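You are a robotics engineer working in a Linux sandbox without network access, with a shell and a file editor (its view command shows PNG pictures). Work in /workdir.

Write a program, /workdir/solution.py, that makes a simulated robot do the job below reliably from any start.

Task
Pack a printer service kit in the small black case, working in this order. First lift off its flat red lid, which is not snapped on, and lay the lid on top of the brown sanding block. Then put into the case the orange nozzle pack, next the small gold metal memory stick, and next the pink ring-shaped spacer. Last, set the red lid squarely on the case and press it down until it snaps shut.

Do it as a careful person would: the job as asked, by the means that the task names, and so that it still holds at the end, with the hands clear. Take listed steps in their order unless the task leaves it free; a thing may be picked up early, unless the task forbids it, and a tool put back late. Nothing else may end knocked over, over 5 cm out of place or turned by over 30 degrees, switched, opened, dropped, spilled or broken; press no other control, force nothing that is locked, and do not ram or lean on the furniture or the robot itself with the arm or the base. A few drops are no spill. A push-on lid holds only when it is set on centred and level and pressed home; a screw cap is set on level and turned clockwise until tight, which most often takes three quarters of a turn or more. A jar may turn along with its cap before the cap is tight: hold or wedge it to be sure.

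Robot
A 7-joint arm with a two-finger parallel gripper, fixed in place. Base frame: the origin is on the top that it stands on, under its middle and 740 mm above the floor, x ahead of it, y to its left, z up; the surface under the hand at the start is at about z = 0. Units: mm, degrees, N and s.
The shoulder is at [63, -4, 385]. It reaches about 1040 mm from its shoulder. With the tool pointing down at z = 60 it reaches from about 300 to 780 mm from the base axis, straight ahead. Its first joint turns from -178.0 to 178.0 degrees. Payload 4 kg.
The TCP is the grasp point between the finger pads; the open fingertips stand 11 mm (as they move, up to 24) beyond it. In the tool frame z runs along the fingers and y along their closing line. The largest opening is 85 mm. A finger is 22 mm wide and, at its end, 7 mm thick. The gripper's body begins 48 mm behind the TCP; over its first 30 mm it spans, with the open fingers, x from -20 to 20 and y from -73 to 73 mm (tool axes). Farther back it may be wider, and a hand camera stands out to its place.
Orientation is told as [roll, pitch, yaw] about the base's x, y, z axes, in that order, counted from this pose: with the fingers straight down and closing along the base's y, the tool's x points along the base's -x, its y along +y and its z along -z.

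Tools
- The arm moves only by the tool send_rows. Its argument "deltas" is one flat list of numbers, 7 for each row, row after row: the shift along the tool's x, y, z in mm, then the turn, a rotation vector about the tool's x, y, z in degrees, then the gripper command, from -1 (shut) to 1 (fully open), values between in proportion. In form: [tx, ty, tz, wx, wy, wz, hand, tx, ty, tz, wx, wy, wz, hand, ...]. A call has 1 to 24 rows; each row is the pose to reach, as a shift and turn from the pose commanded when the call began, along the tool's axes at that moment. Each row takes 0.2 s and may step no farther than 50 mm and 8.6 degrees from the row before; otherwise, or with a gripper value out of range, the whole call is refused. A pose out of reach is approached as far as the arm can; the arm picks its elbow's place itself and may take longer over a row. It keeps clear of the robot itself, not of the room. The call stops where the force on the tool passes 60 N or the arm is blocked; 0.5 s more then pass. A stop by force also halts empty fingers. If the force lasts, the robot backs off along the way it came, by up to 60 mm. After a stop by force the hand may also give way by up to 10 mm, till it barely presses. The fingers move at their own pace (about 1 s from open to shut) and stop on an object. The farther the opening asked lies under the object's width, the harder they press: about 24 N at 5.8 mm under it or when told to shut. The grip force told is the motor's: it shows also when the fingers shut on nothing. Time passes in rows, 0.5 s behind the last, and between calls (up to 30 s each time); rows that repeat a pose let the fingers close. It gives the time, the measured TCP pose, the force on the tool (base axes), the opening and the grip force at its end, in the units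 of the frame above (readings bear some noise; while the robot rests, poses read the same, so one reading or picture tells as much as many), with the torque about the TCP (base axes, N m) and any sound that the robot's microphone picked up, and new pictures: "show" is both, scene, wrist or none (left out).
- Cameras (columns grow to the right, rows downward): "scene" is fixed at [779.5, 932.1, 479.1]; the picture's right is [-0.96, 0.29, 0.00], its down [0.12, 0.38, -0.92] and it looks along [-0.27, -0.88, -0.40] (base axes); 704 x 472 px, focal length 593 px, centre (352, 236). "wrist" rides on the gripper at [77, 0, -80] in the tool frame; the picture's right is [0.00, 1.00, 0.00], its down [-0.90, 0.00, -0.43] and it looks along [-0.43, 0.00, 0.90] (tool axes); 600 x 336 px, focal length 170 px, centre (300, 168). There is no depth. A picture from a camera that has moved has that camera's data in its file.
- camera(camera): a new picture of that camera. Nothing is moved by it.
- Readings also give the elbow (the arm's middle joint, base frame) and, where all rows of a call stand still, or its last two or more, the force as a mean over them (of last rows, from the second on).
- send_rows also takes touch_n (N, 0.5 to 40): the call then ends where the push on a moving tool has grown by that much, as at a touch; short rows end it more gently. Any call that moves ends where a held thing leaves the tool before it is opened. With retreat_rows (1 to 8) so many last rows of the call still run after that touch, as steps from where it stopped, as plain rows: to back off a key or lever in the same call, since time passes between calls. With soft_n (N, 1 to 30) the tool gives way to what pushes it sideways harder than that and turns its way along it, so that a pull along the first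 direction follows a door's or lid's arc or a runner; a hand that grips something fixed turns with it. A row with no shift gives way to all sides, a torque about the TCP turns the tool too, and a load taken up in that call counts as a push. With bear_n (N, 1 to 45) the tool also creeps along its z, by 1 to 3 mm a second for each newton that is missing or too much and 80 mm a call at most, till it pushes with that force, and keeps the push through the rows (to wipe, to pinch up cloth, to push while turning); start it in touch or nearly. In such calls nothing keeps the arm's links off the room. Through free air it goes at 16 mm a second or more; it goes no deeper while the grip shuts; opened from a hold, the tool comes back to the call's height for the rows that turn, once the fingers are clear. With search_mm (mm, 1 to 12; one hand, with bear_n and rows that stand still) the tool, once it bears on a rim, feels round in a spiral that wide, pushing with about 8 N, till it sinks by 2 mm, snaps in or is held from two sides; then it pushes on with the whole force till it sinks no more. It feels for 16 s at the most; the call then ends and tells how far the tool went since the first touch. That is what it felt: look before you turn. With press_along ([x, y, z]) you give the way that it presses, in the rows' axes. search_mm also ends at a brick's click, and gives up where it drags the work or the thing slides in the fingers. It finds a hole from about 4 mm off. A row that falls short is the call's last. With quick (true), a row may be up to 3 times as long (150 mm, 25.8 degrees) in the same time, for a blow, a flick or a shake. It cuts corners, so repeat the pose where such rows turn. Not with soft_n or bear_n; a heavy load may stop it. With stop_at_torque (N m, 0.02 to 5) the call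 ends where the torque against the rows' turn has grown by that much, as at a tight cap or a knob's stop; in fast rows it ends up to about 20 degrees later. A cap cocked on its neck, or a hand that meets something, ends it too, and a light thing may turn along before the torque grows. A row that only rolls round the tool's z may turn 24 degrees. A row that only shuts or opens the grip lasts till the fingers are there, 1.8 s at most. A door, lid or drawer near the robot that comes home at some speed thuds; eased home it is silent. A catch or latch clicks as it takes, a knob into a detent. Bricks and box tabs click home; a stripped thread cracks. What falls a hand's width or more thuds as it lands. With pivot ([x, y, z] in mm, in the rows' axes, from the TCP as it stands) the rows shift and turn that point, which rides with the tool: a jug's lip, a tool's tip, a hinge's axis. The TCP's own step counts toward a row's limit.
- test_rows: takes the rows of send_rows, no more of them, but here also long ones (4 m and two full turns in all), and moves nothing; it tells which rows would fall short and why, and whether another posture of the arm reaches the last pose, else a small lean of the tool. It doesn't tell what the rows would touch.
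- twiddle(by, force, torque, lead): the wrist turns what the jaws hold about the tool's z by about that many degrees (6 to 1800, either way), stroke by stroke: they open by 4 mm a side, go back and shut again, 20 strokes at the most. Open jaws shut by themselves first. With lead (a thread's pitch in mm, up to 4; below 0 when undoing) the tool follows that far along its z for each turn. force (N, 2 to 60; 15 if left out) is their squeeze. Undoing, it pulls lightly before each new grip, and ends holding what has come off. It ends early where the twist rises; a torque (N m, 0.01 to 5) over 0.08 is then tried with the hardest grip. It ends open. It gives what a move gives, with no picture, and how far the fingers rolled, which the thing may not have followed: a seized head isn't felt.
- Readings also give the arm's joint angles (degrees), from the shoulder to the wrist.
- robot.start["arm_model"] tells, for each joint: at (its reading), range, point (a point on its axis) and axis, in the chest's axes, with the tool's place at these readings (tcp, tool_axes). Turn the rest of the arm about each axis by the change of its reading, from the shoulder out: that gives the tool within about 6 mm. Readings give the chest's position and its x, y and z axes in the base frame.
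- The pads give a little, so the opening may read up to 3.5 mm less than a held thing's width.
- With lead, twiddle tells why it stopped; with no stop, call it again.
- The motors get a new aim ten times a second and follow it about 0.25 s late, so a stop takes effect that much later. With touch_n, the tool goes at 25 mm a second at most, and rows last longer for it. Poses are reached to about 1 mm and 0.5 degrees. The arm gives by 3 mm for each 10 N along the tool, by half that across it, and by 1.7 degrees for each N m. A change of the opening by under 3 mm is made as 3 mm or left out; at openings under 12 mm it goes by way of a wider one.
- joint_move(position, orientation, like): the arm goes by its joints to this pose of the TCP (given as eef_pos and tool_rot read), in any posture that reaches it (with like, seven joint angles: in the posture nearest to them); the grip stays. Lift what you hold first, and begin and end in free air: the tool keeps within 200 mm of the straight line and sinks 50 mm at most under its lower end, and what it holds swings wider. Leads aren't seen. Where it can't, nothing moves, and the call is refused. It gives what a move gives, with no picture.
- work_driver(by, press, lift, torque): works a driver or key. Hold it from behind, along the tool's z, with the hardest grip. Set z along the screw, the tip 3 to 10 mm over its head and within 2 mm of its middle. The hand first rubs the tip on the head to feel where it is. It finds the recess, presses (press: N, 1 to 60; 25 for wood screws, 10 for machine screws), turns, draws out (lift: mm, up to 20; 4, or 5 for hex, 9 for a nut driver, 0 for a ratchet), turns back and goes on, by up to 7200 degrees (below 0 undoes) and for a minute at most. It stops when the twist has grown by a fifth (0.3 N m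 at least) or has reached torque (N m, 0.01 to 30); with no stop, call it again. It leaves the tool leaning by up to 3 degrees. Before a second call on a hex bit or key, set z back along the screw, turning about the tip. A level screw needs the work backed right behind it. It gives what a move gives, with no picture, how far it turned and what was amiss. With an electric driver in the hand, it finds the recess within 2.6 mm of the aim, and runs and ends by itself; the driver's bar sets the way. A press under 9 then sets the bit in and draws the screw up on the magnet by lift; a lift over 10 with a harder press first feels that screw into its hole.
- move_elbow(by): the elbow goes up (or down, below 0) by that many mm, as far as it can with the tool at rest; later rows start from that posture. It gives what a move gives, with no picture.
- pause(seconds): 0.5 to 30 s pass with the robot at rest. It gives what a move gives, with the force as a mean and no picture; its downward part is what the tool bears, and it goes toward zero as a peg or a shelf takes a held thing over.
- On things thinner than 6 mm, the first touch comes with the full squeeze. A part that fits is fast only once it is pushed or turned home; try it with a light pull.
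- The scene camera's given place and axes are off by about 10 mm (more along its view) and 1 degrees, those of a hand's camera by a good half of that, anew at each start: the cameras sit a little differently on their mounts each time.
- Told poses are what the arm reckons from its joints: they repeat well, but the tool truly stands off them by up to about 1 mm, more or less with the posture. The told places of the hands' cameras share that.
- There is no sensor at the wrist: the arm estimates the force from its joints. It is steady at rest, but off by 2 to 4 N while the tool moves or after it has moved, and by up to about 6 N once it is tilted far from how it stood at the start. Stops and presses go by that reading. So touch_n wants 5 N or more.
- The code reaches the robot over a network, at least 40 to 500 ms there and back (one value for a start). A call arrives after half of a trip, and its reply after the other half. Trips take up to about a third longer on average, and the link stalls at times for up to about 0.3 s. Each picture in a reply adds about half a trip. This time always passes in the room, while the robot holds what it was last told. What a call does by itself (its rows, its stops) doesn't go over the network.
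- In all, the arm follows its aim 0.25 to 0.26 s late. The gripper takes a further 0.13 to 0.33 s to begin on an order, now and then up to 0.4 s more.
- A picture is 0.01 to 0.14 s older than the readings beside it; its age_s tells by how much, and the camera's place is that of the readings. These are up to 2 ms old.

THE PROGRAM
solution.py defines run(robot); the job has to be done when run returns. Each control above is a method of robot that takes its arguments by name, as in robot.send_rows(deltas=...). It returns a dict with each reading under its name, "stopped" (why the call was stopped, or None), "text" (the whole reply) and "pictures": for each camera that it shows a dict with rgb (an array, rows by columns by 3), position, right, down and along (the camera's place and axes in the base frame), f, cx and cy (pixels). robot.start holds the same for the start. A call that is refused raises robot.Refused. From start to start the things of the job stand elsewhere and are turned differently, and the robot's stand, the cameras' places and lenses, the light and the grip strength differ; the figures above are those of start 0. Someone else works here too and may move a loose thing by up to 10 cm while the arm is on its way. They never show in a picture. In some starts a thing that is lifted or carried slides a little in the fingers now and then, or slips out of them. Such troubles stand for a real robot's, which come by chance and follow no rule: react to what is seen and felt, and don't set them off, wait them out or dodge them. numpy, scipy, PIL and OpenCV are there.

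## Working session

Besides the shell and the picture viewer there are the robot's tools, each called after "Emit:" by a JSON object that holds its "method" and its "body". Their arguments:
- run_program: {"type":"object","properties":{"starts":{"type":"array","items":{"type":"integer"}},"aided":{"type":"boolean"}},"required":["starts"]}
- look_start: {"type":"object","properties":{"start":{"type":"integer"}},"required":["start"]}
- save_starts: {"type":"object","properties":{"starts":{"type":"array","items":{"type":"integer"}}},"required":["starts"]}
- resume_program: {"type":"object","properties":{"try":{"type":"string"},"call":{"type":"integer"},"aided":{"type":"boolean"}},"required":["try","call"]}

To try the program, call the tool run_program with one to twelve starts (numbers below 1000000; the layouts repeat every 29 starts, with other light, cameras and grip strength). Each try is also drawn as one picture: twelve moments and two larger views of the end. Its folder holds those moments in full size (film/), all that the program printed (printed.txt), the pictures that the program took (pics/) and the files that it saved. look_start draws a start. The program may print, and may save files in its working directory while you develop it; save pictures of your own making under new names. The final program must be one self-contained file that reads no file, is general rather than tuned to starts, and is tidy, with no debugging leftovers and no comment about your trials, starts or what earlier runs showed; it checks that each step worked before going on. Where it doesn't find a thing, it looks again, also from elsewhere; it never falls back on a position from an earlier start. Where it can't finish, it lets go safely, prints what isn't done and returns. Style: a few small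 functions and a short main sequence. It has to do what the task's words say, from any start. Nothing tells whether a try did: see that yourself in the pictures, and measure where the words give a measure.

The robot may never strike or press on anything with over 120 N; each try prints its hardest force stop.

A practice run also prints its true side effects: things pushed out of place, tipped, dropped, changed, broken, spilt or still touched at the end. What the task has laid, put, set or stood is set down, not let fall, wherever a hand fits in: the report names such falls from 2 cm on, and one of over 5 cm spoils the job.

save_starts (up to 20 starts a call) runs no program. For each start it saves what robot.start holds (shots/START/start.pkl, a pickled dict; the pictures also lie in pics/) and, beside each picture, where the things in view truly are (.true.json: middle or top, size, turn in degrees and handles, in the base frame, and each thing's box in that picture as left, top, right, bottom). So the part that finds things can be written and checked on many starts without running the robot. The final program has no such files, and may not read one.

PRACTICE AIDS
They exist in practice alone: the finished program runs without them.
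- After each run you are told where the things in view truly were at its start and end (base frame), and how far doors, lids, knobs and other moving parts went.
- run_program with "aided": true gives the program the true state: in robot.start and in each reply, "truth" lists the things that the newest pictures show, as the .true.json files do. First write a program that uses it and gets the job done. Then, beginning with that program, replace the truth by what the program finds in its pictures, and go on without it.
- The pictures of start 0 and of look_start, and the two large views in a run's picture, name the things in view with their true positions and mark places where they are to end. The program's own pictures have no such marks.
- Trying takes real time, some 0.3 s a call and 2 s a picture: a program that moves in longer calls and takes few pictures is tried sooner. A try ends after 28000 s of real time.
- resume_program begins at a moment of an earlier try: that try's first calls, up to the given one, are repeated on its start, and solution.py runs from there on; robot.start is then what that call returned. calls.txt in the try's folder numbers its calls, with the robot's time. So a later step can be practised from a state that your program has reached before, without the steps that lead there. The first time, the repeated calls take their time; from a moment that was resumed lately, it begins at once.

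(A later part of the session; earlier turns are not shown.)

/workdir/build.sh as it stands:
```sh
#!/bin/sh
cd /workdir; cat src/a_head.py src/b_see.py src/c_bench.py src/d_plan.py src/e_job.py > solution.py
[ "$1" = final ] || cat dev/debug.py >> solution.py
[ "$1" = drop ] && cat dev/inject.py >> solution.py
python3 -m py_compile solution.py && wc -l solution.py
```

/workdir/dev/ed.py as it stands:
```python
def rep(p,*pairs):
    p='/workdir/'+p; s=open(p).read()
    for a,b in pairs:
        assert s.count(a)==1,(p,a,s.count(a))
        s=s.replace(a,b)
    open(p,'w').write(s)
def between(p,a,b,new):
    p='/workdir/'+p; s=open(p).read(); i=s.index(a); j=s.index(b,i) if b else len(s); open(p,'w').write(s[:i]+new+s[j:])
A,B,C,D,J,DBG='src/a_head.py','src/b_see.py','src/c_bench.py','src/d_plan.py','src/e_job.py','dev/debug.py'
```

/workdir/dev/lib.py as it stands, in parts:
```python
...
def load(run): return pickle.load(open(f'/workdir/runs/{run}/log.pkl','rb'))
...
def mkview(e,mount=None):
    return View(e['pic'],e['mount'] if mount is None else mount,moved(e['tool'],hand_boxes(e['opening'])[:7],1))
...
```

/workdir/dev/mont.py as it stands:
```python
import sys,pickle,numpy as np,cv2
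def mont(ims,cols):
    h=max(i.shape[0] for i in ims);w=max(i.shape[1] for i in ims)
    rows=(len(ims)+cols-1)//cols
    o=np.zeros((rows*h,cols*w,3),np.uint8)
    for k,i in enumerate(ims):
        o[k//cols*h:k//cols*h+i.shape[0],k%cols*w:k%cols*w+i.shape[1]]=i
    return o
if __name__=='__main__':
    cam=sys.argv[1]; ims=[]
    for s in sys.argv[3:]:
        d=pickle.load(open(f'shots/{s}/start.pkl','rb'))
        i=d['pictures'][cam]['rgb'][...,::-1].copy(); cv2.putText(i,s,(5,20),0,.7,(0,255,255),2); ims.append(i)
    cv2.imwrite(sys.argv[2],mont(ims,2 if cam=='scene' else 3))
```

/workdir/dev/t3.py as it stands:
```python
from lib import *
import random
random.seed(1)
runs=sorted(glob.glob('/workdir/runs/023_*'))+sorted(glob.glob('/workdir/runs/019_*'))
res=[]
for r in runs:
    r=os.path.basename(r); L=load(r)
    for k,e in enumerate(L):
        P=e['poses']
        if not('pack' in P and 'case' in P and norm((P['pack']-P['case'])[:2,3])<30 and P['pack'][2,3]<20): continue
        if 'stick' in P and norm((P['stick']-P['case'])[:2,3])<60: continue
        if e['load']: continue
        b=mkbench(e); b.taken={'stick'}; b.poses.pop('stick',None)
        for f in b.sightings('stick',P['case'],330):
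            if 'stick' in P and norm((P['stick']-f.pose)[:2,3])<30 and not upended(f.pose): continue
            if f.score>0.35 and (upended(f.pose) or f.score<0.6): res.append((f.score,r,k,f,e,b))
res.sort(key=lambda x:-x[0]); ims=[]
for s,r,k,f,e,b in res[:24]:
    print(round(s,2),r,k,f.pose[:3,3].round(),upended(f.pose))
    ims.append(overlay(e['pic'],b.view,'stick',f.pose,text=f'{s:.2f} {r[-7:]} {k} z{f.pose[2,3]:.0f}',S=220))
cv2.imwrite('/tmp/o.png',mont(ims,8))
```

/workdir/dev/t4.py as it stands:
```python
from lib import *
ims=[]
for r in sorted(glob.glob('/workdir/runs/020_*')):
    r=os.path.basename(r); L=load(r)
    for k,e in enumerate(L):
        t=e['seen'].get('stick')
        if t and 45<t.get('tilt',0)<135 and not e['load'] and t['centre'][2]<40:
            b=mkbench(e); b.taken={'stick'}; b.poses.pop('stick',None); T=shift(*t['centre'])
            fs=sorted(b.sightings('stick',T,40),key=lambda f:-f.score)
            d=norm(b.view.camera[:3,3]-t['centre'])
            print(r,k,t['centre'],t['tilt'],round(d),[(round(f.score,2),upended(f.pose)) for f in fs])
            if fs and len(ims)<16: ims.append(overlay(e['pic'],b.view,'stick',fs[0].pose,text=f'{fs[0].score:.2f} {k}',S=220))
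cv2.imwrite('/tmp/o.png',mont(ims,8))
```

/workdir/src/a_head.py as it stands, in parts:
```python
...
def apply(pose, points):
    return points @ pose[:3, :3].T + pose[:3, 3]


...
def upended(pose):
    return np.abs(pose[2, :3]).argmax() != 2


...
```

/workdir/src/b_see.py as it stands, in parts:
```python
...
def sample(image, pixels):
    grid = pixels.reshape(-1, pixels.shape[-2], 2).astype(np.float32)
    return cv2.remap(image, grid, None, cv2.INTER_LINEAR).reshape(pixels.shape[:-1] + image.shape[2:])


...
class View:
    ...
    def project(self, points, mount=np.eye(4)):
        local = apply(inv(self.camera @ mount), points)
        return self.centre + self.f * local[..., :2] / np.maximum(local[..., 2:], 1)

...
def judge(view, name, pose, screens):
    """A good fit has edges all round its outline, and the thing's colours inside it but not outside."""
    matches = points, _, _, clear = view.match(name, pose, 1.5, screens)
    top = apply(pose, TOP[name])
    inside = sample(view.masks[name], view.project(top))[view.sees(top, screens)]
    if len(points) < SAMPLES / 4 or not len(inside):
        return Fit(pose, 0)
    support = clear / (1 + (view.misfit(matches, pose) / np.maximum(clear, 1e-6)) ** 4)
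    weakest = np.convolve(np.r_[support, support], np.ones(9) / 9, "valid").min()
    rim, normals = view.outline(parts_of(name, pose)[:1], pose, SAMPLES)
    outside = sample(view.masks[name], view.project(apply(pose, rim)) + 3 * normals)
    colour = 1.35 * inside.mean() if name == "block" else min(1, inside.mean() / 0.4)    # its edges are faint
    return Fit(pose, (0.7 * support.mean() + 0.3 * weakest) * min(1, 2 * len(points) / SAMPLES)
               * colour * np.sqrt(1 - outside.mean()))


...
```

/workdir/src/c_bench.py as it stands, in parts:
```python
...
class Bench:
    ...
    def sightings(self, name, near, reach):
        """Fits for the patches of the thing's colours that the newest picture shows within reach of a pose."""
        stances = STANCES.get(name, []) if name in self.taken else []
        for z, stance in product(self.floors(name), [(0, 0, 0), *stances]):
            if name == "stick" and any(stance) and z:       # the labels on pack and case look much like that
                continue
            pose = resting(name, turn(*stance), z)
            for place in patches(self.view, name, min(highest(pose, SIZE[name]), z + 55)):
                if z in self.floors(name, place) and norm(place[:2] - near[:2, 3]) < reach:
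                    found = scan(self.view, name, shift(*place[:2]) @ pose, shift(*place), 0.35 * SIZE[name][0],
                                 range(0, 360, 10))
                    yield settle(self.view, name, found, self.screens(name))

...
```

View /tmp/o.png

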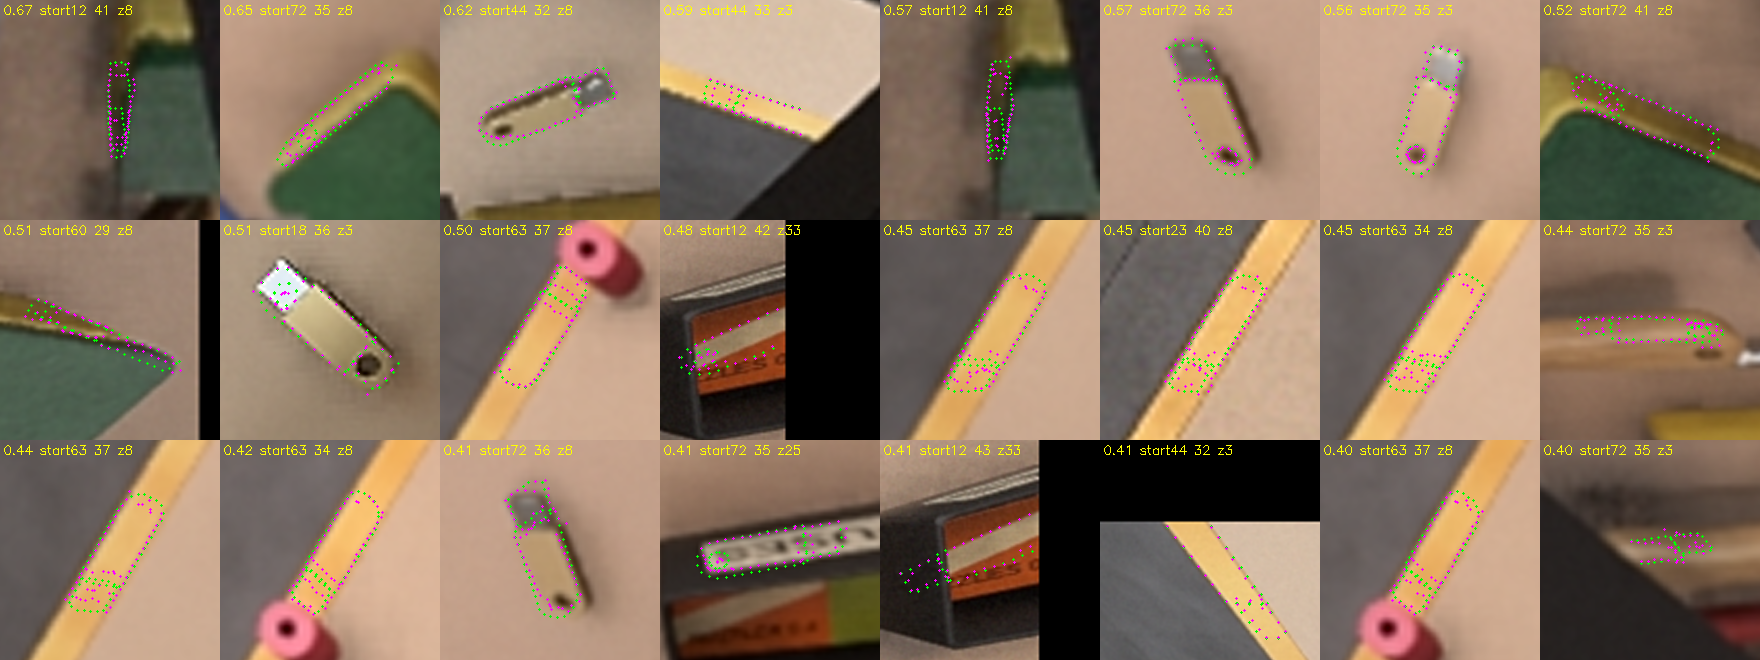

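```bash
cd /workdir/dev; python3 - <<'E'
from ed import *
rep(C,('''            if name == "stick" and any(stance) and z:       # the labels on pack and case look much like that
                continue
''',''))
rep(B,('''    outside = sample(view.masks[name], view.project(apply(pose, rim)) + 3 * normals)
    colour = 1.35 * inside.mean() if name == "block" else min(1, inside.mean() / 0.4)    # its edges are faint
''','''    rim = view.project(apply(pose, rim))
    outside = sample(view.masks[name], rim + 3 * normals)
    colour = 1.35 * inside.mean() if name == "block" else min(1, inside.mean() / 0.4)    # its edges are faint
    if name == "stick" and upended(pose):       # any pale stripe looks like that, so it has to stand on bare table
        colour *= min(1, 1.1 * sample(view.masks["bare"], rim + 9 * normals).mean()) ** 2
'''))
E
OMP_NUM_THREADS=1 timeout 560 python3 t4.py | sed 's/np.float64//g; s/np\.//g' | head -9;  OMP_NUM_THREADS=1 timeout 500 python3 t3.py | head -12
```

```text
020_start22 42 [478.0, 37.0, 8.0] 90 189 [((0.37), False_), ((0.27), True_)]
020_start22 43 [478.0, 37.0, 8.0] 90 509 [((0.18), False_), ((0.14), True_)]
020_start22 44 [478.0, 37.0, 8.0] 90 476 [((0.1), False_), ((0.09), True_)]
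020_start22 45 [478.0, 37.0, 8.0] 90 382 [((0.32), True_), ((0.27), False_)]
020_start22 46 [478.0, 37.0, 8.0] 90 614 []
020_start22 47 [478.0, 37.0, 8.0] 90 500 [((0.23), False_), ((0.07), True_)]
020_start22 48 [478.0, 37.0, 8.0] 90 322 [((0.39), False_), ((0.29), True_)]
020_start22 49 [478.0, 37.0, 8.0] 90 217 [((0.31), False_), ((0.3), True_)]
020_start22 50 [478.0, 37.0, 8.0] 90 386 [((0.29), False_), ((0.26), True_)]
0.59 023_start44 33 [436. 472.   3.] False
0.57 023_start72 36 [263. 326.   3.] False
0.56 023_start72 35 [263. 327.   3.] False
0.51 019_start18 36 [420. 303.   3.] False
0.48 019_start12 42 [432. 258.  33.] False
0.44 023_start72 35 [ 416. -102.    3.] False
0.41 023_start72 35 [376. 214.  25.] False
0.41 019_start12 43 [423. 256.  33.] False
0.41 023_start44 32 [548. 475.   3.] False
0.4 023_start72 35 [285. -98.   3.] False
0.39 023_start72 36 [ 416. -110.    3.] False
0.38 023_start44 33 [477. 472.   3.] False
```

```bash
cd /workdir/dev; cat > t5.py <<'E'
from lib import *
ims=[]
for r,k,c in [('020_start22',k,(478,37,8)) for k in (42,45,48,49)]+[('019_start12',41,(228,50,8)),('023_start72',35,(241,244,8)),('023_start72',41,(278,214,8)),('023_start63',37,(447,524,8))]:
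    e=load(r)[k]; v=mkview(e); p=v.project(np.array([c],float))[0].astype(int)
    im=e['pic']['rgb'][...,::-1].copy(); m=v.masks['bare']>0.5; im[m]=(im[m]*0.6+np.array([0,100,0])).astype(np.uint8)
    im=cv2.copyMakeBorder(im,50,50,50,50,0); ims.append(cv2.resize(im[p[1]:p[1]+100,p[0]:p[0]+100],(300,300),interpolation=0))
cv2.imwrite('/tmp/o.png',mont(ims,4))
E
python3 t5.py
```

```text
(no output)
```

View /tmp/o.png

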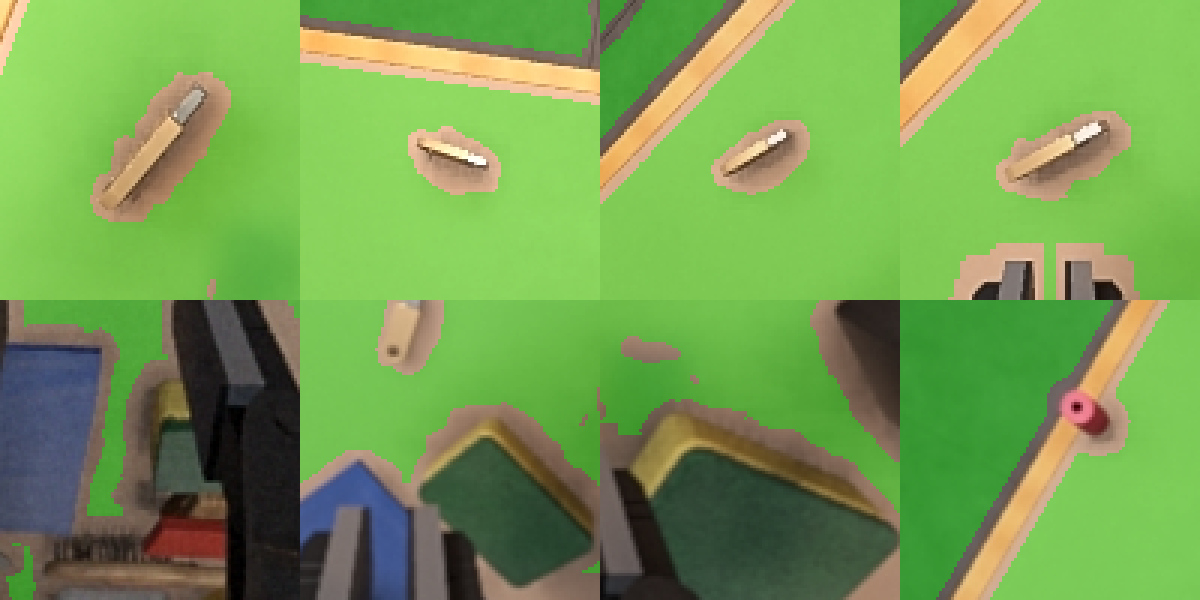

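```bash
cd /workdir/dev; python3 - <<'E'
from ed import *
rep(B,('''min(1, 1.1 * sample(view.masks["bare"], rim + 9 * normals).mean()) ** 2''','''min(1, 1.15 * sample(view.masks["bare"], rim + 16 * normals).mean()) ** 2'''))
E
OMP_NUM_THREADS=1 timeout 560 python3 t4.py | sed 's/np.float64//g; s/np\.//g' | head -9;  OMP_NUM_THREADS=1 timeout 500 python3 t3.py | head -12; cd ..; ./build.sh drop
```

```text
020_start22 42 [478.0, 37.0, 8.0] 90 189 [((0.66), True_), ((0.37), False_)]
020_start22 43 [478.0, 37.0, 8.0] 90 509 [((0.19), True_), ((0.18), False_)]
020_start22 44 [478.0, 37.0, 8.0] 90 476 [((0.1), True_), ((0.1), False_)]
020_start22 45 [478.0, 37.0, 8.0] 90 382 [((0.69), True_), ((0.27), False_)]
020_start22 46 [478.0, 37.0, 8.0] 90 614 []
020_start22 47 [478.0, 37.0, 8.0] 90 500 [((0.23), False_), ((0.07), True_)]
020_start22 48 [478.0, 37.0, 8.0] 90 322 [((0.66), True_), ((0.39), False_)]
020_start22 49 [478.0, 37.0, 8.0] 90 217 [((0.71), True_), ((0.31), False_)]
020_start22 50 [478.0, 37.0, 8.0] 90 386 [((0.37), True_), ((0.29), False_)]
0.59 023_start44 33 [436. 472.   3.] False
0.57 023_start72 36 [263. 326.   3.] False
0.56 023_start72 35 [263. 327.   3.] False
0.51 019_start18 36 [420. 303.   3.] False
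0.48 019_start12 42 [432. 258.  33.] False
0.44 023_start72 35 [ 416. -102.    3.] False
0.44 023_start63 37 [292. 526.   8.] True
0.41 023_start72 36 [268. 326.   8.] True
0.41 023_start72 35 [376. 214.  25.] False
0.41 019_start12 43 [423. 256.  33.] False
0.41 023_start44 32 [548. 475.   3.] False
0.4 023_start63 34 [349. 526.   8.] True
1163 solution.py
```

Emit:
{"method": "run_program", "body": {"starts": [5,7,9,4,22,26,28,13], "aided": true}}

```text
start 5: the program ran to its end; ended at 395 s after 222 calls; force stops 0; side effects: none; picture: runs/024_start5/film.png
truly, at the start (base frame, mm): fuse case lid middle [381.0, 246.0, 67.0], turned 0.0 degrees; sanding block middle [458.0, 137.0, 15.0], turned 79.0 degrees; nozzle pack middle [810.0, 345.0, 9.0], turned 21.0 degrees; fuse case middle [381.0, 246.0, 30.0], turned 0.0 degrees; metal memory stick middle [420.0, 307.0, 3.0], turned -21.0 degrees; pink printed spacer middle [480.0, 518.0, 10.0], turned -161.0 degrees; steel tweezers middle [434.0, 20.0, 4.0], turned 166.0 degrees; tweezer leaf middle [437.0, 14.0, 4.0], turned to -0.0 degrees (shut 0.0, open 4.0); grey printed bracket middle [490.0, -52.0, 18.0], turned -32.0 degrees; pink printed cube middle [588.0, 12.0, 13.0], turned 116.0 degrees; blue printed gear middle [585.0, -50.0, 10.0], turned 79.0 degrees; cross screwdriver middle [480.0, -120.0, 15.0], turned -178.0 degrees; blue printed hook middle [651.0, -23.0, 8.0], turned -106.0 degrees; green printed cube middle [710.0, 35.0, 13.0], turned -143.0 degrees; wire brush middle [300.0, -68.0, 20.0], turned -179.0 degrees; hex key middle [670.0, -115.0, 3.0], turned -175.0 degrees
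truly, at the end (base frame, mm): fuse case lid middle [378.0, 247.0, 67.0], turned 0.0 degrees; sanding block middle [458.0, 137.0, 15.0], turned 79.0 degrees; fuse case middle [378.0, 247.0, 30.0], turned 0.0 degrees; sponge middle [250.0, 200.0, 16.0]; tweezer leaf middle [437.0, 14.0, 4.0], turned to -0.0 degrees (shut 0.0, open 4.0); steel tweezers middle [434.0, 20.0, 4.0], turned 166.0 degrees; grey printed bracket middle [490.0, -52.0, 18.0], turned -32.0 degrees; pink printed cube middle [588.0, 12.0, 13.0], turned 116.0 degrees; wire brush middle [300.0, -68.0, 20.0], turned -179.0 degrees; blue printed gear middle [585.0, -50.0, 10.0], turned 79.0 degrees; stuck first layer middle [750.0, 190.0, 9.0], turned 180.0 degrees; spare build plate middle [750.0, 190.0, 3.0], turned 180.0 degrees; cross screwdriver middle [480.0, -120.0, 15.0], turned -178.0 degrees; microfibre cloth middle [23.0, 105.0, 3.0], its own corners [[173.0, 272.0, 3.0], [-142.0, 255.0, 4.0], [-128.0, -61.0, 3.0], [190.0, -46.0, 5.0]], 100% lying open; blue printed hook middle [651.0, -23.0, 8.0], turned -106.0 degrees; green printed cube middle [710.0, 35.0, 13.0], turned -143.0 degrees
truly, parts that move: tweezer leaf turns from 0 (shut) to 4 (open) degrees: -0 at the start, -0 to -0 on the way, -0 at the end
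113 DROP lid [541. 134.  92.]
114 heard thud
116 RETRY the lid slipped out
179 DROP pack [397. 249. 123.]
180 heard thud
182 RETRY the pack slipped out
223 LAID stick True [594. 369. 105.] [35. 64.  0. 56.  0. 60. -3.]
223 RETRY the stick had to be moved first
252 DROP stick [559. 303.  88.]
255 RETRY the stick slipped out
315 DROP spacer [485. 479. 103.]
316 heard thud
318 RETRY the spacer slipped out
end 395 snapped True cpu 29

start 7: the program ran to its end; ended at 674 s after 378 calls; force stops 0; side effects: none; picture: runs/024_start7/film.png
truly, at the start (base frame, mm): fuse case lid middle [533.0, 204.0, 67.0], turned 149.0 degrees; sanding block middle [363.0, 115.0, 15.0], turned -50.0 degrees; nozzle pack middle [848.0, 286.0, 9.0], turned 102.0 degrees; fuse case middle [534.0, 204.0, 30.0], turned 149.0 degrees; metal memory stick middle [204.0, 392.0, 3.0], turned -143.0 degrees; pink printed spacer middle [603.0, 428.0, 10.0], turned -37.0 degrees; sponge middle [250.0, 150.0, 16.0]
truly, at the end (base frame, mm): fuse case lid middle [536.0, 205.0, 67.0], turned 148.0 degrees; sanding block middle [364.0, 114.0, 15.0], turned -50.0 degrees; fuse case middle [536.0, 205.0, 30.0], turned 149.0 degrees; stuck first layer middle [750.0, 140.0, 9.0], turned 180.0 degrees; spare build plate middle [750.0, 140.0, 3.0], turned 180.0 degrees; pink printed cube middle [588.0, -38.0, 13.0], turned 116.0 degrees; steel tweezers middle [434.0, -30.0, 4.0], turned 166.0 degrees; tweezer leaf middle [437.0, -36.0, 4.0], turned to -0.0 degrees (shut 0.0, open 4.0); green printed cube middle [710.0, -15.0, 13.0], turned -143.0 degrees; ruler middle [750.0, 35.0, 2.0], turned 180.0 degrees; sponge middle [250.0, 150.0, 16.0]; blue printed hook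 middle [651.0, -73.0, 8.0], turned -106.0 degrees; grey printed bracket middle [490.0, -102.0, 18.0], turned -32.0 degrees; blue printed gear middle [585.0, -100.0, 10.0], turned 79.0 degrees; orange printed gear middle [765.0, -50.0, 10.0], turned 180.0 degrees; white printed spacer middle [698.0, -116.0, 10.0], turned 42.0 degrees
truly, parts that move: tweezer leaf turns from 0 (shut) to 4 (open) degrees: -0 at the start, -0 to -0 on the way, -0 at the end
114 DROP lid [491. 194.  95.]
118 RETRY the lid slipped out
174 RETRY the fingers missed the pack
198 RETRY the pack has moved
228 DROP pack [606. 414.  97.]
231 RETRY the pack slipped out
277 DROP pack [542. 245. 124.]
280 RETRY the pack slipped out
330 LAID pack True [498. 403. 115.] [ 62.  72.   0.  52.  40.  82. -42.]
330 RETRY the pack had to be moved first
396 DROP stick [210. 390.  98.]
397 heard thud
399 RETRY the stick slipped out
441 RETRY the stick didn't come to rest where it should
467 RETRY the spacer has moved
488 DROP spacer [479. 241.  97.]
490 RETRY the spacer slipped out
624 LAID lid True [555. 355. 107.] [ 38.  67.  -0. 123.  -5. -76.  -1.]
624 RETRY the lid didn't snap shut
end 674 snapped True cpu 57

start 9: the program ran to its end; ended at 386 s after 197 calls; force stops 0; side effects: none; picture: runs/024_start9/film.png
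truly, at the start (base frame, mm): fuse case lid middle [575.0, 199.0, 67.0], turned 90.0 degrees; sanding block middle [424.0, 96.0, 15.0], turned 44.0 degrees; nozzle pack middle [721.0, 356.0, 9.0], turned 139.0 degrees; fuse case middle [575.0, 198.0, 30.0], turned 90.0 degrees; metal memory stick middle [368.0, 260.0, 3.0], turned -103.0 degrees; pink printed spacer middle [569.0, 284.0, 10.0], turned 169.0 degrees; masking tape middle [390.0, -380.0, 433.0], turned 180.0 degrees; cross screwdriver middle [480.0, -170.0, 15.0], turned -178.0 degrees; grey printed bracket middle [490.0, -102.0, 18.0], turned -32.0 degrees; steel tweezers middle [434.0, -30.0, 4.0], turned 166.0 degrees; tweezer leaf middle [437.0, -36.0, 4.0], turned to -0.0 degrees (shut 0.0, open 4.0); blue printed gear middle [585.0, -100.0, 10.0], turned 79.0 degrees; pink printed cube middle [588.0, -38.0, 13.0], turned 116.0 degrees; parts bin middle [465.0, -335.0, 63.0], turned 180.0 degrees; wire brush middle [300.0, -118.0, 20.0], turned -179.0 degrees; blue printed hook middle [651.0, -73.0, 8.0], turned -106.0 degrees
truly, at the end (base frame, mm): fuse case lid middle [577.0, 199.0, 67.0], turned 90.0 degrees; sanding block middle [424.0, 96.0, 15.0], turned 44.0 degrees; fuse case middle [577.0, 199.0, 30.0], turned 90.0 degrees; stuck first layer middle [750.0, 140.0, 9.0], turned 180.0 degrees; spare build plate middle [750.0, 140.0, 3.0], turned 180.0 degrees; pink printed cube middle [588.0, -38.0, 13.0], turned 116.0 degrees; ruler middle [750.0, 35.0, 2.0], turned 180.0 degrees; green printed cube middle [710.0, -15.0, 13.0], turned -143.0 degrees; steel tweezers middle [434.0, -30.0, 4.0], turned 166.0 degrees; tweezer leaf middle [437.0, -36.0, 4.0], turned to -0.0 degrees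 (shut 0.0, open 4.0); blue printed hook middle [651.0, -73.0, 8.0], turned -106.0 degrees; blue printed gear middle [585.0, -100.0, 10.0], turned 79.0 degrees; grey printed bracket middle [490.0, -102.0, 18.0], turned -32.0 degrees; orange printed gear middle [765.0, -50.0, 10.0], turned 180.0 degrees; sponge middle [250.0, 150.0, 16.0]; orange printed star middle [818.0, -19.0, 6.0], turned 153.0 degrees
truly, parts that move: tweezer leaf turns from 0 (shut) to 4 (open) degrees: -0 at the start, -0 to -0 on the way, -0 at the end
111 DROP lid [361. 163.  91.]
115 RETRY the lid slipped out
182 DROP pack [681. 318. 109.]
184 RETRY the pack slipped out
220 DROP pack [508. 239. 122.]
224 RETRY the pack slipped out
300 DROP stick [560. 220.  87.]
303 RETRY the stick slipped out
333 DROP spacer [580. 223. 101.]
336 RETRY the spacer slipped out
end 385 snapped True cpu 24

start 4: the program ran to its end; ended at 342 s after 208 calls; force stops 0; side effects: none; picture: runs/024_start4/film.png
truly, at the start (base frame, mm): fuse case lid middle [417.0, -105.0, 67.0], turned -132.0 degrees; sanding block middle [503.0, -193.0, 15.0], turned 156.0 degrees; nozzle pack middle [721.0, -103.0, 9.0], turned 86.0 degrees; fuse case middle [417.0, -104.0, 30.0], turned -132.0 degrees; metal memory stick middle [275.0, 95.0, 3.0], turned 110.0 degrees; pink printed spacer middle [595.0, -50.0, 10.0], turned 112.0 degrees; sponge middle [283.0, -71.0, 16.0]
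truly, at the end (base frame, mm): fuse case lid middle [503.0, -193.0, 36.0], turned 156.0 degrees; sanding block middle [503.0, -193.0, 15.0], turned 156.0 degrees; nozzle pack middle [418.0, -98.0, 13.0], turned 49.0 degrees; fuse case middle [417.0, -103.0, 30.0], turned -132.0 degrees; metal memory stick middle [496.0, -106.0, 3.0], turned 48.0 degrees; pink printed spacer middle [595.0, -50.0, 10.0], turned 112.0 degrees; sponge middle [283.0, -71.0, 16.0]; steel tweezers middle [285.0, -328.0, 4.0], turned 121.0 degrees; tweezer leaf middle [284.0, -334.0, 4.0], turned to -0.0 degrees (shut 0.0, open 4.0); stuck first layer middle [629.0, -431.0, 9.0], turned 135.0 degrees; spare build plate middle [629.0, -431.0, 3.0], turned 135.0 degrees; pink printed cube middle [389.0, -443.0, 13.0], turned 71.0 degrees
truly, parts that move: tweezer leaf turns from 0 (shut) to 4 (open) degrees: -0 at the start, -0 to -0 on the way, -0 at the end
48 confirm pack [ 499. -197.   39.] False pic 12
96 DROP lid [ 537. -131.   92.]
99 RETRY the lid slipped out
107 LAID lid False [474. -76. 251.] [-12.  16.  -1. 130.  -4.  10.   6.]
122 DRAGGED lid
122 RETRY the lid had to be moved first
179 DROP pack [ 419. -127.  123.]
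182 RETRY the pack slipped out
214 DROP stick [ 477. -130.   94.]
216 RETRY the stick slipped out
251 RETRY the stick didn't come to rest where it should
262 RETRY the stick didn't come to rest where it should
272 RETRY the stick didn't come to rest where it should
283 RETRY the stick didn't come to rest where it should
294 RETRY the stick didn't come to rest where it should
304 RETRY the stick didn't come to rest where it should
315 RETRY the stick didn't come to rest where it should
325 RETRY the stick didn't come to rest where it should
Stopped: the stick didn't come to rest where it should. Not done: put the memory stick into the case; put the spacer into the case; snap the lid shut on the case.
end 342 snapped False cpu 25

start 22: the program ran to its end; ended at 402 s after 238 calls; force stops 0; side effects: none; picture: runs/024_start22/film.png
truly, at the start (base frame, mm): fuse case lid middle [430.0, -313.0, 67.0], turned 155.0 degrees; sanding block middle [166.0, -221.0, 15.0], turned 116.0 degrees; nozzle pack middle [654.0, -118.0, 9.0], turned 50.0 degrees; fuse case middle [430.0, -313.0, 30.0], turned 155.0 degrees; metal memory stick middle [226.0, 208.0, 3.0], turned -7.0 degrees; pink printed spacer middle [514.0, -265.0, 10.0], turned -5.0 degrees; sponge middle [247.0, -106.0, 16.0]
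truly, at the end (base frame, mm): fuse case lid middle [431.0, -316.0, 67.0], turned 156.0 degrees; sanding block middle [166.0, -221.0, 15.0], turned 116.0 degrees; fuse case middle [431.0, -316.0, 30.0], turned 156.0 degrees; pink printed cube middle [354.0, -478.0, 13.0], turned 71.0 degrees; steel tweezers middle [250.0, -363.0, 4.0], turned 121.0 degrees; tweezer leaf middle [249.0, -370.0, 4.0], turned to -0.0 degrees (shut 0.0, open 4.0); stuck first layer middle [594.0, -467.0, 9.0], turned 135.0 degrees; spare build plate middle [594.0, -467.0, 3.0], turned 135.0 degrees; green printed cube middle [456.0, -548.0, 13.0], turned 172.0 degrees; grey printed bracket middle [239.0, -454.0, 18.0], turned -77.0 degrees; blue printed gear middle [308.0, -520.0, 10.0], turned 34.0 degrees; blue printed hook middle [373.0, -547.0, 8.0], turned -151.0 degrees; ruler middle [520.0, -541.0, 2.0], turned 135.0 degrees; sponge middle [247.0, -106.0, 16.0]; white printed spacer middle [376.0, -611.0, 10.0], turned -3.0 degrees; orange printed gear middle [470.0, -612.0, 10.0], turned 135.0 degrees
truly, parts that move: tweezer leaf turns from 0 (shut) to 4 (open) degrees: -0 at the start, -0 to -0 on the way, -0 at the end; sliding caliper jaw slides from 0 (shut) to 150 (open) mm: 21 at the start, 21 to 21 on the way, 21 at the end
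119 DROP lid [ 414. -302.   97.]
122 RETRY the lid slipped out
182 DROP pack [ 503. -209.  123.]
185 RETRY the pack slipped out
212 DROP pack [ 461. -223.  115.]
214 RETRY the pack slipped out
286 DROP stick [ 453. -312.   96.]
288 RETRY the stick slipped out
305 RETRY the spacer has moved
323 DROP spacer [ 539. -297.  100.]
326 RETRY the spacer slipped out
end 402 snapped True cpu 28

start 26: the program ran to its end; ended at 634 s after 306 calls; force stops 0; side effects: none; picture: runs/024_start26/film.png
truly, at the start (base frame, mm): fuse case lid middle [552.0, 217.0, 67.0], turned -88.0 degrees; sanding block middle [437.0, 77.0, 15.0], turned -127.0 degrees; nozzle pack middle [722.0, 429.0, 9.0], turned 46.0 degrees; fuse case middle [552.0, 217.0, 30.0], turned -88.0 degrees; metal memory stick middle [193.0, 469.0, 3.0], turned 119.0 degrees; pink printed spacer middle [364.0, 220.0, 10.0], turned -166.0 degrees; steel tweezers middle [434.0, -30.0, 4.0], turned 166.0 degrees; tweezer leaf middle [437.0, -36.0, 4.0], turned to -0.0 degrees (shut 0.0, open 4.0); pink printed cube middle [588.0, -38.0, 13.0], turned 116.0 degrees; grey printed bracket middle [490.0, -102.0, 18.0], turned -32.0 degrees; blue printed gear middle [585.0, -100.0, 10.0], turned 79.0 degrees; sponge middle [250.0, 150.0, 16.0]; blue printed hook middle [651.0, -73.0, 8.0], turned -106.0 degrees; green printed cube middle [710.0, -15.0, 13.0], turned -143.0 degrees; cross screwdriver middle [480.0, -170.0, 15.0], turned -178.0 degrees; stuck first layer middle [750.0, 140.0, 9.0], turned 180.0 degrees
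truly, at the end (base frame, mm): fuse case lid middle [556.0, 219.0, 66.0], turned 92.0 degrees; sanding block middle [437.0, 77.0, 15.0], turned -127.0 degrees; fuse case middle [556.0, 219.0, 30.0], turned -88.0 degrees; stuck first layer middle [750.0, 140.0, 9.0], turned 180.0 degrees; spare build plate middle [750.0, 140.0, 3.0], turned 180.0 degrees; pink printed cube middle [588.0, -38.0, 13.0], turned 116.0 degrees; ruler middle [750.0, 35.0, 2.0], turned 180.0 degrees; steel tweezers middle [434.0, -30.0, 4.0], turned 166.0 degrees; green printed cube middle [710.0, -15.0, 13.0], turned -143.0 degrees; tweezer leaf middle [437.0, -36.0, 4.0], turned to -0.0 degrees (shut 0.0, open 4.0); sponge middle [250.0, 150.0, 16.0]; blue printed hook middle [651.0, -73.0, 8.0], turned -106.0 degrees; blue printed gear middle [585.0, -100.0, 10.0], turned 79.0 degrees; grey printed bracket middle [490.0, -102.0, 18.0], turned -32.0 degrees; orange printed gear middle [765.0, -50.0, 10.0], turned 180.0 degrees; orange printed star middle [818.0, -19.0, 6.0], turned 153.0 degrees
truly, parts that move: tweezer leaf turns from 0 (shut) to 4 (open) degrees: -0 at the start, -0 to -0 on the way, -0 at the end
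117 DROP lid [495. 197.  92.]
120 RETRY the lid slipped out
203 DROP pack [472. 231. 122.]
207 RETRY the pack slipped out
256 LAID pack True [522. 380.  97.] [39. 66. -1. 55.  0. 70. -3.]
256 RETRY the pack had to be moved first
286 DROP pack [513. 373. 103.]
290 RETRY the pack slipped out
376 DROP stick [546. 239.  88.]
379 RETRY the stick slipped out
409 DROP spacer [539. 121.  96.]
410 heard thud
412 RETRY the spacer slipped out
572 LAID lid True [557. 354. 108.] [ 37.  67.  -1. 123.  -4. -76.  -0.]
572 RETRY the lid didn't snap shut
end 634 snapped True cpu 38

start 28: the program ran to its end; ended at 421 s after 206 calls; force stops 0; side effects: none; picture: runs/024_start28/film.png
truly, at the start (base frame, mm): fuse case lid middle [405.0, 219.0, 67.0], turned 138.0 degrees; sanding block middle [526.0, 69.0, 15.0], turned 24.0 degrees; nozzle pack middle [772.0, 401.0, 9.0], turned -8.0 degrees; fuse case middle [406.0, 219.0, 30.0], turned 138.0 degrees; metal memory stick middle [210.0, 430.0, 3.0], turned 26.0 degrees; pink printed spacer middle [276.0, 380.0, 10.0], turned -160.0 degrees; sponge middle [250.0, 150.0, 16.0]; steel tweezers middle [434.0, -30.0, 4.0], turned 166.0 degrees; tweezer leaf middle [437.0, -36.0, 4.0], turned to -0.0 degrees (shut 0.0, open 4.0); pink printed cube middle [588.0, -38.0, 13.0], turned 116.0 degrees; grey printed bracket middle [490.0, -102.0, 18.0], turned -32.0 degrees
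truly, at the end (base frame, mm): fuse case lid middle [504.0, 106.0, 36.0], turned -155.0 degrees; sanding block middle [506.0, 105.0, 15.0], turned 26.0 degrees; nozzle pack middle [461.0, 158.0, 38.0], turned -41.0 degrees; fuse case middle [406.0, 220.0, 30.0], turned 139.0 degrees; metal memory stick middle [210.0, 430.0, 3.0], turned 26.0 degrees; pink printed spacer middle [276.0, 380.0, 10.0], turned -160.0 degrees; stuck first layer middle [750.0, 140.0, 9.0], turned 180.0 degrees; spare build plate middle [750.0, 140.0, 3.0], turned 180.0 degrees; ruler middle [750.0, 35.0, 2.0], turned 180.0 degrees; green printed cube middle [710.0, -15.0, 13.0], turned -143.0 degrees; pink printed cube middle [588.0, -38.0, 13.0], turned 116.0 degrees; blue printed hook middle [651.0, -73.0, 8.0], turned -106.0 degrees; steel tweezers middle [434.0, -30.0, 4.0], turned 166.0 degrees; orange printed gear middle [765.0, -50.0, 10.0], turned 180.0 degrees; blue printed gear middle [585.0, -100.0, 10.0], turned 79.0 degrees; tweezer leaf middle [437.0, -36.0, 4.0], turned to -0.0 degrees (shut 0.0, open 4.0)
truly, parts that move: tweezer leaf turns from 0 (shut) to 4 (open) degrees: -0 at the start, -0 to -0 on the way, -0 at the end
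46 confirm pack [540.  73.  39.] False pic 12
96 DROP lid [466. 176.  93.]
99 RETRY the lid slipped out
109 LAID lid False [410. 250. 250.] [ 37.  16.   0. 128.  12.  10. -17.]
124 DRAGGED lid
124 RETRY the lid had to be moved first
133 LAID lid False [409. 252. 251.] [ 37.  16.  -1. 128.  15.  11. -20.]
148 DRAGGED lid
148 RETRY the lid had to be moved first
203 DROP pack [671. 267. 107.]
206 RETRY the pack slipped out
234 DROP pack [473. 130. 114.]
237 RETRY the pack slipped out
242 confirm pack [453. 166.   9.] False pic 46
270 confirm pack [405. 220.  13.] False pic 51
328 LAID pack False [427. 219. 250.] [ 33.  16.   1. 129.  12.  10. -16.]
341 DRAGGED pack
341 RETRY the pack had to be moved first
351 confirm pack [463. 130.  20.] False pic 62
374 confirm pack [405. 220.  13.] False pic 67
383 confirm pack [453. 166.  40.] False pic 69
Stopped: the pack can't be found. Not done: put the nozzle pack into the case; put the memory stick into the case; put the spacer into the case; snap the lid shut on the case.
end 421 snapped False cpu 48

start 13: the program ran to its end; ended at 195 s after 90 calls; force stops 0; side effects: none; picture: runs/024_start13/film.png
truly, at the start (base frame, mm): fuse case lid middle [397.0, 232.0, 67.0], turned -61.0 degrees; sanding block middle [432.0, 93.0, 15.0], turned -139.0 degrees; nozzle pack middle [731.0, 426.0, 9.0], turned 152.0 degrees; fuse case middle [397.0, 232.0, 30.0], turned -61.0 degrees; metal memory stick middle [252.0, 234.0, 3.0], turned -23.0 degrees; pink printed spacer middle [573.0, 331.0, 10.0], turned -131.0 degrees; orange filament spool middle [610.0, -380.0, 453.0], turned -140.0 degrees; masking tape middle [390.0, -380.0, 433.0], turned 180.0 degrees; pink printed cube middle [588.0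, -38.0, 13.0], turned 116.0 degrees; grey printed bracket middle [490.0, -102.0, 18.0], turned -32.0 degrees; blue printed gear middle [585.0, -100.0, 10.0], turned 79.0 degrees; cross screwdriver middle [480.0, -170.0, 15.0], turned -178.0 degrees; insulating tape middle [280.0, -320.0, 430.0], turned 180.0 degrees; steel tweezers middle [434.0, -30.0, 4.0], turned 166.0 degrees; tweezer leaf middle [437.0, -36.0, 4.0], turned to -0.0 degrees (shut 0.0, open 4.0); blue printed hook middle [651.0, -73.0, 8.0], turned -106.0 degrees
truly, at the end (base frame, mm): fuse case lid middle [370.0, 133.0, 37.0], turned -138.0 degrees; sanding block middle [432.0, 93.0, 15.0], turned -139.0 degrees; nozzle pack middle [731.0, 426.0, 9.0], turned 152.0 degrees; fuse case middle [397.0, 232.0, 30.0], turned -61.0 degrees; metal memory stick middle [252.0, 234.0, 3.0], turned -23.0 degrees; pink printed spacer middle [573.0, 331.0, 10.0], turned -131.0 degrees; stuck first layer middle [750.0, 140.0, 9.0], turned 180.0 degrees; spare build plate middle [750.0, 140.0, 3.0], turned 180.0 degrees; green printed cube middle [710.0, -15.0, 13.0], turned -143.0 degrees; ruler middle [750.0, 35.0, 2.0], turned 180.0 degrees; pink printed cube middle [588.0, -38.0, 13.0], turned 116.0 degrees; blue printed hook middle [651.0, -73.0, 8.0], turned -106.0 degrees; orange printed gear middle [765.0, -50.0, 10.0], turned 180.0 degrees; blue printed gear middle [585.0, -100.0, 10.0], turned 79.0 degrees; steel tweezers middle [434.0, -30.0, 4.0], turned 166.0 degrees; orange printed star middle [818.0, -19.0, 6.0], turned 153.0 degrees
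truly, parts that move: tweezer leaf turns from 0 (shut) to 4 (open) degrees: -0 at the start, -0 to -0 on the way, -0 at the end
114 DROP lid [380. 157.  91.]
117 RETRY the lid slipped out
147 confirm lid [397. 232.  10.] False pic 34
185 confirm lid [370. 143.   6.] False pic 39
Stopped: the lid can't be found. Not done: lay the lid on the sanding block; put the nozzle pack into the case; put the memory stick into the case; put the spacer into the case; snap the lid shut on the case.
end 195 snapped False cpu 13
```

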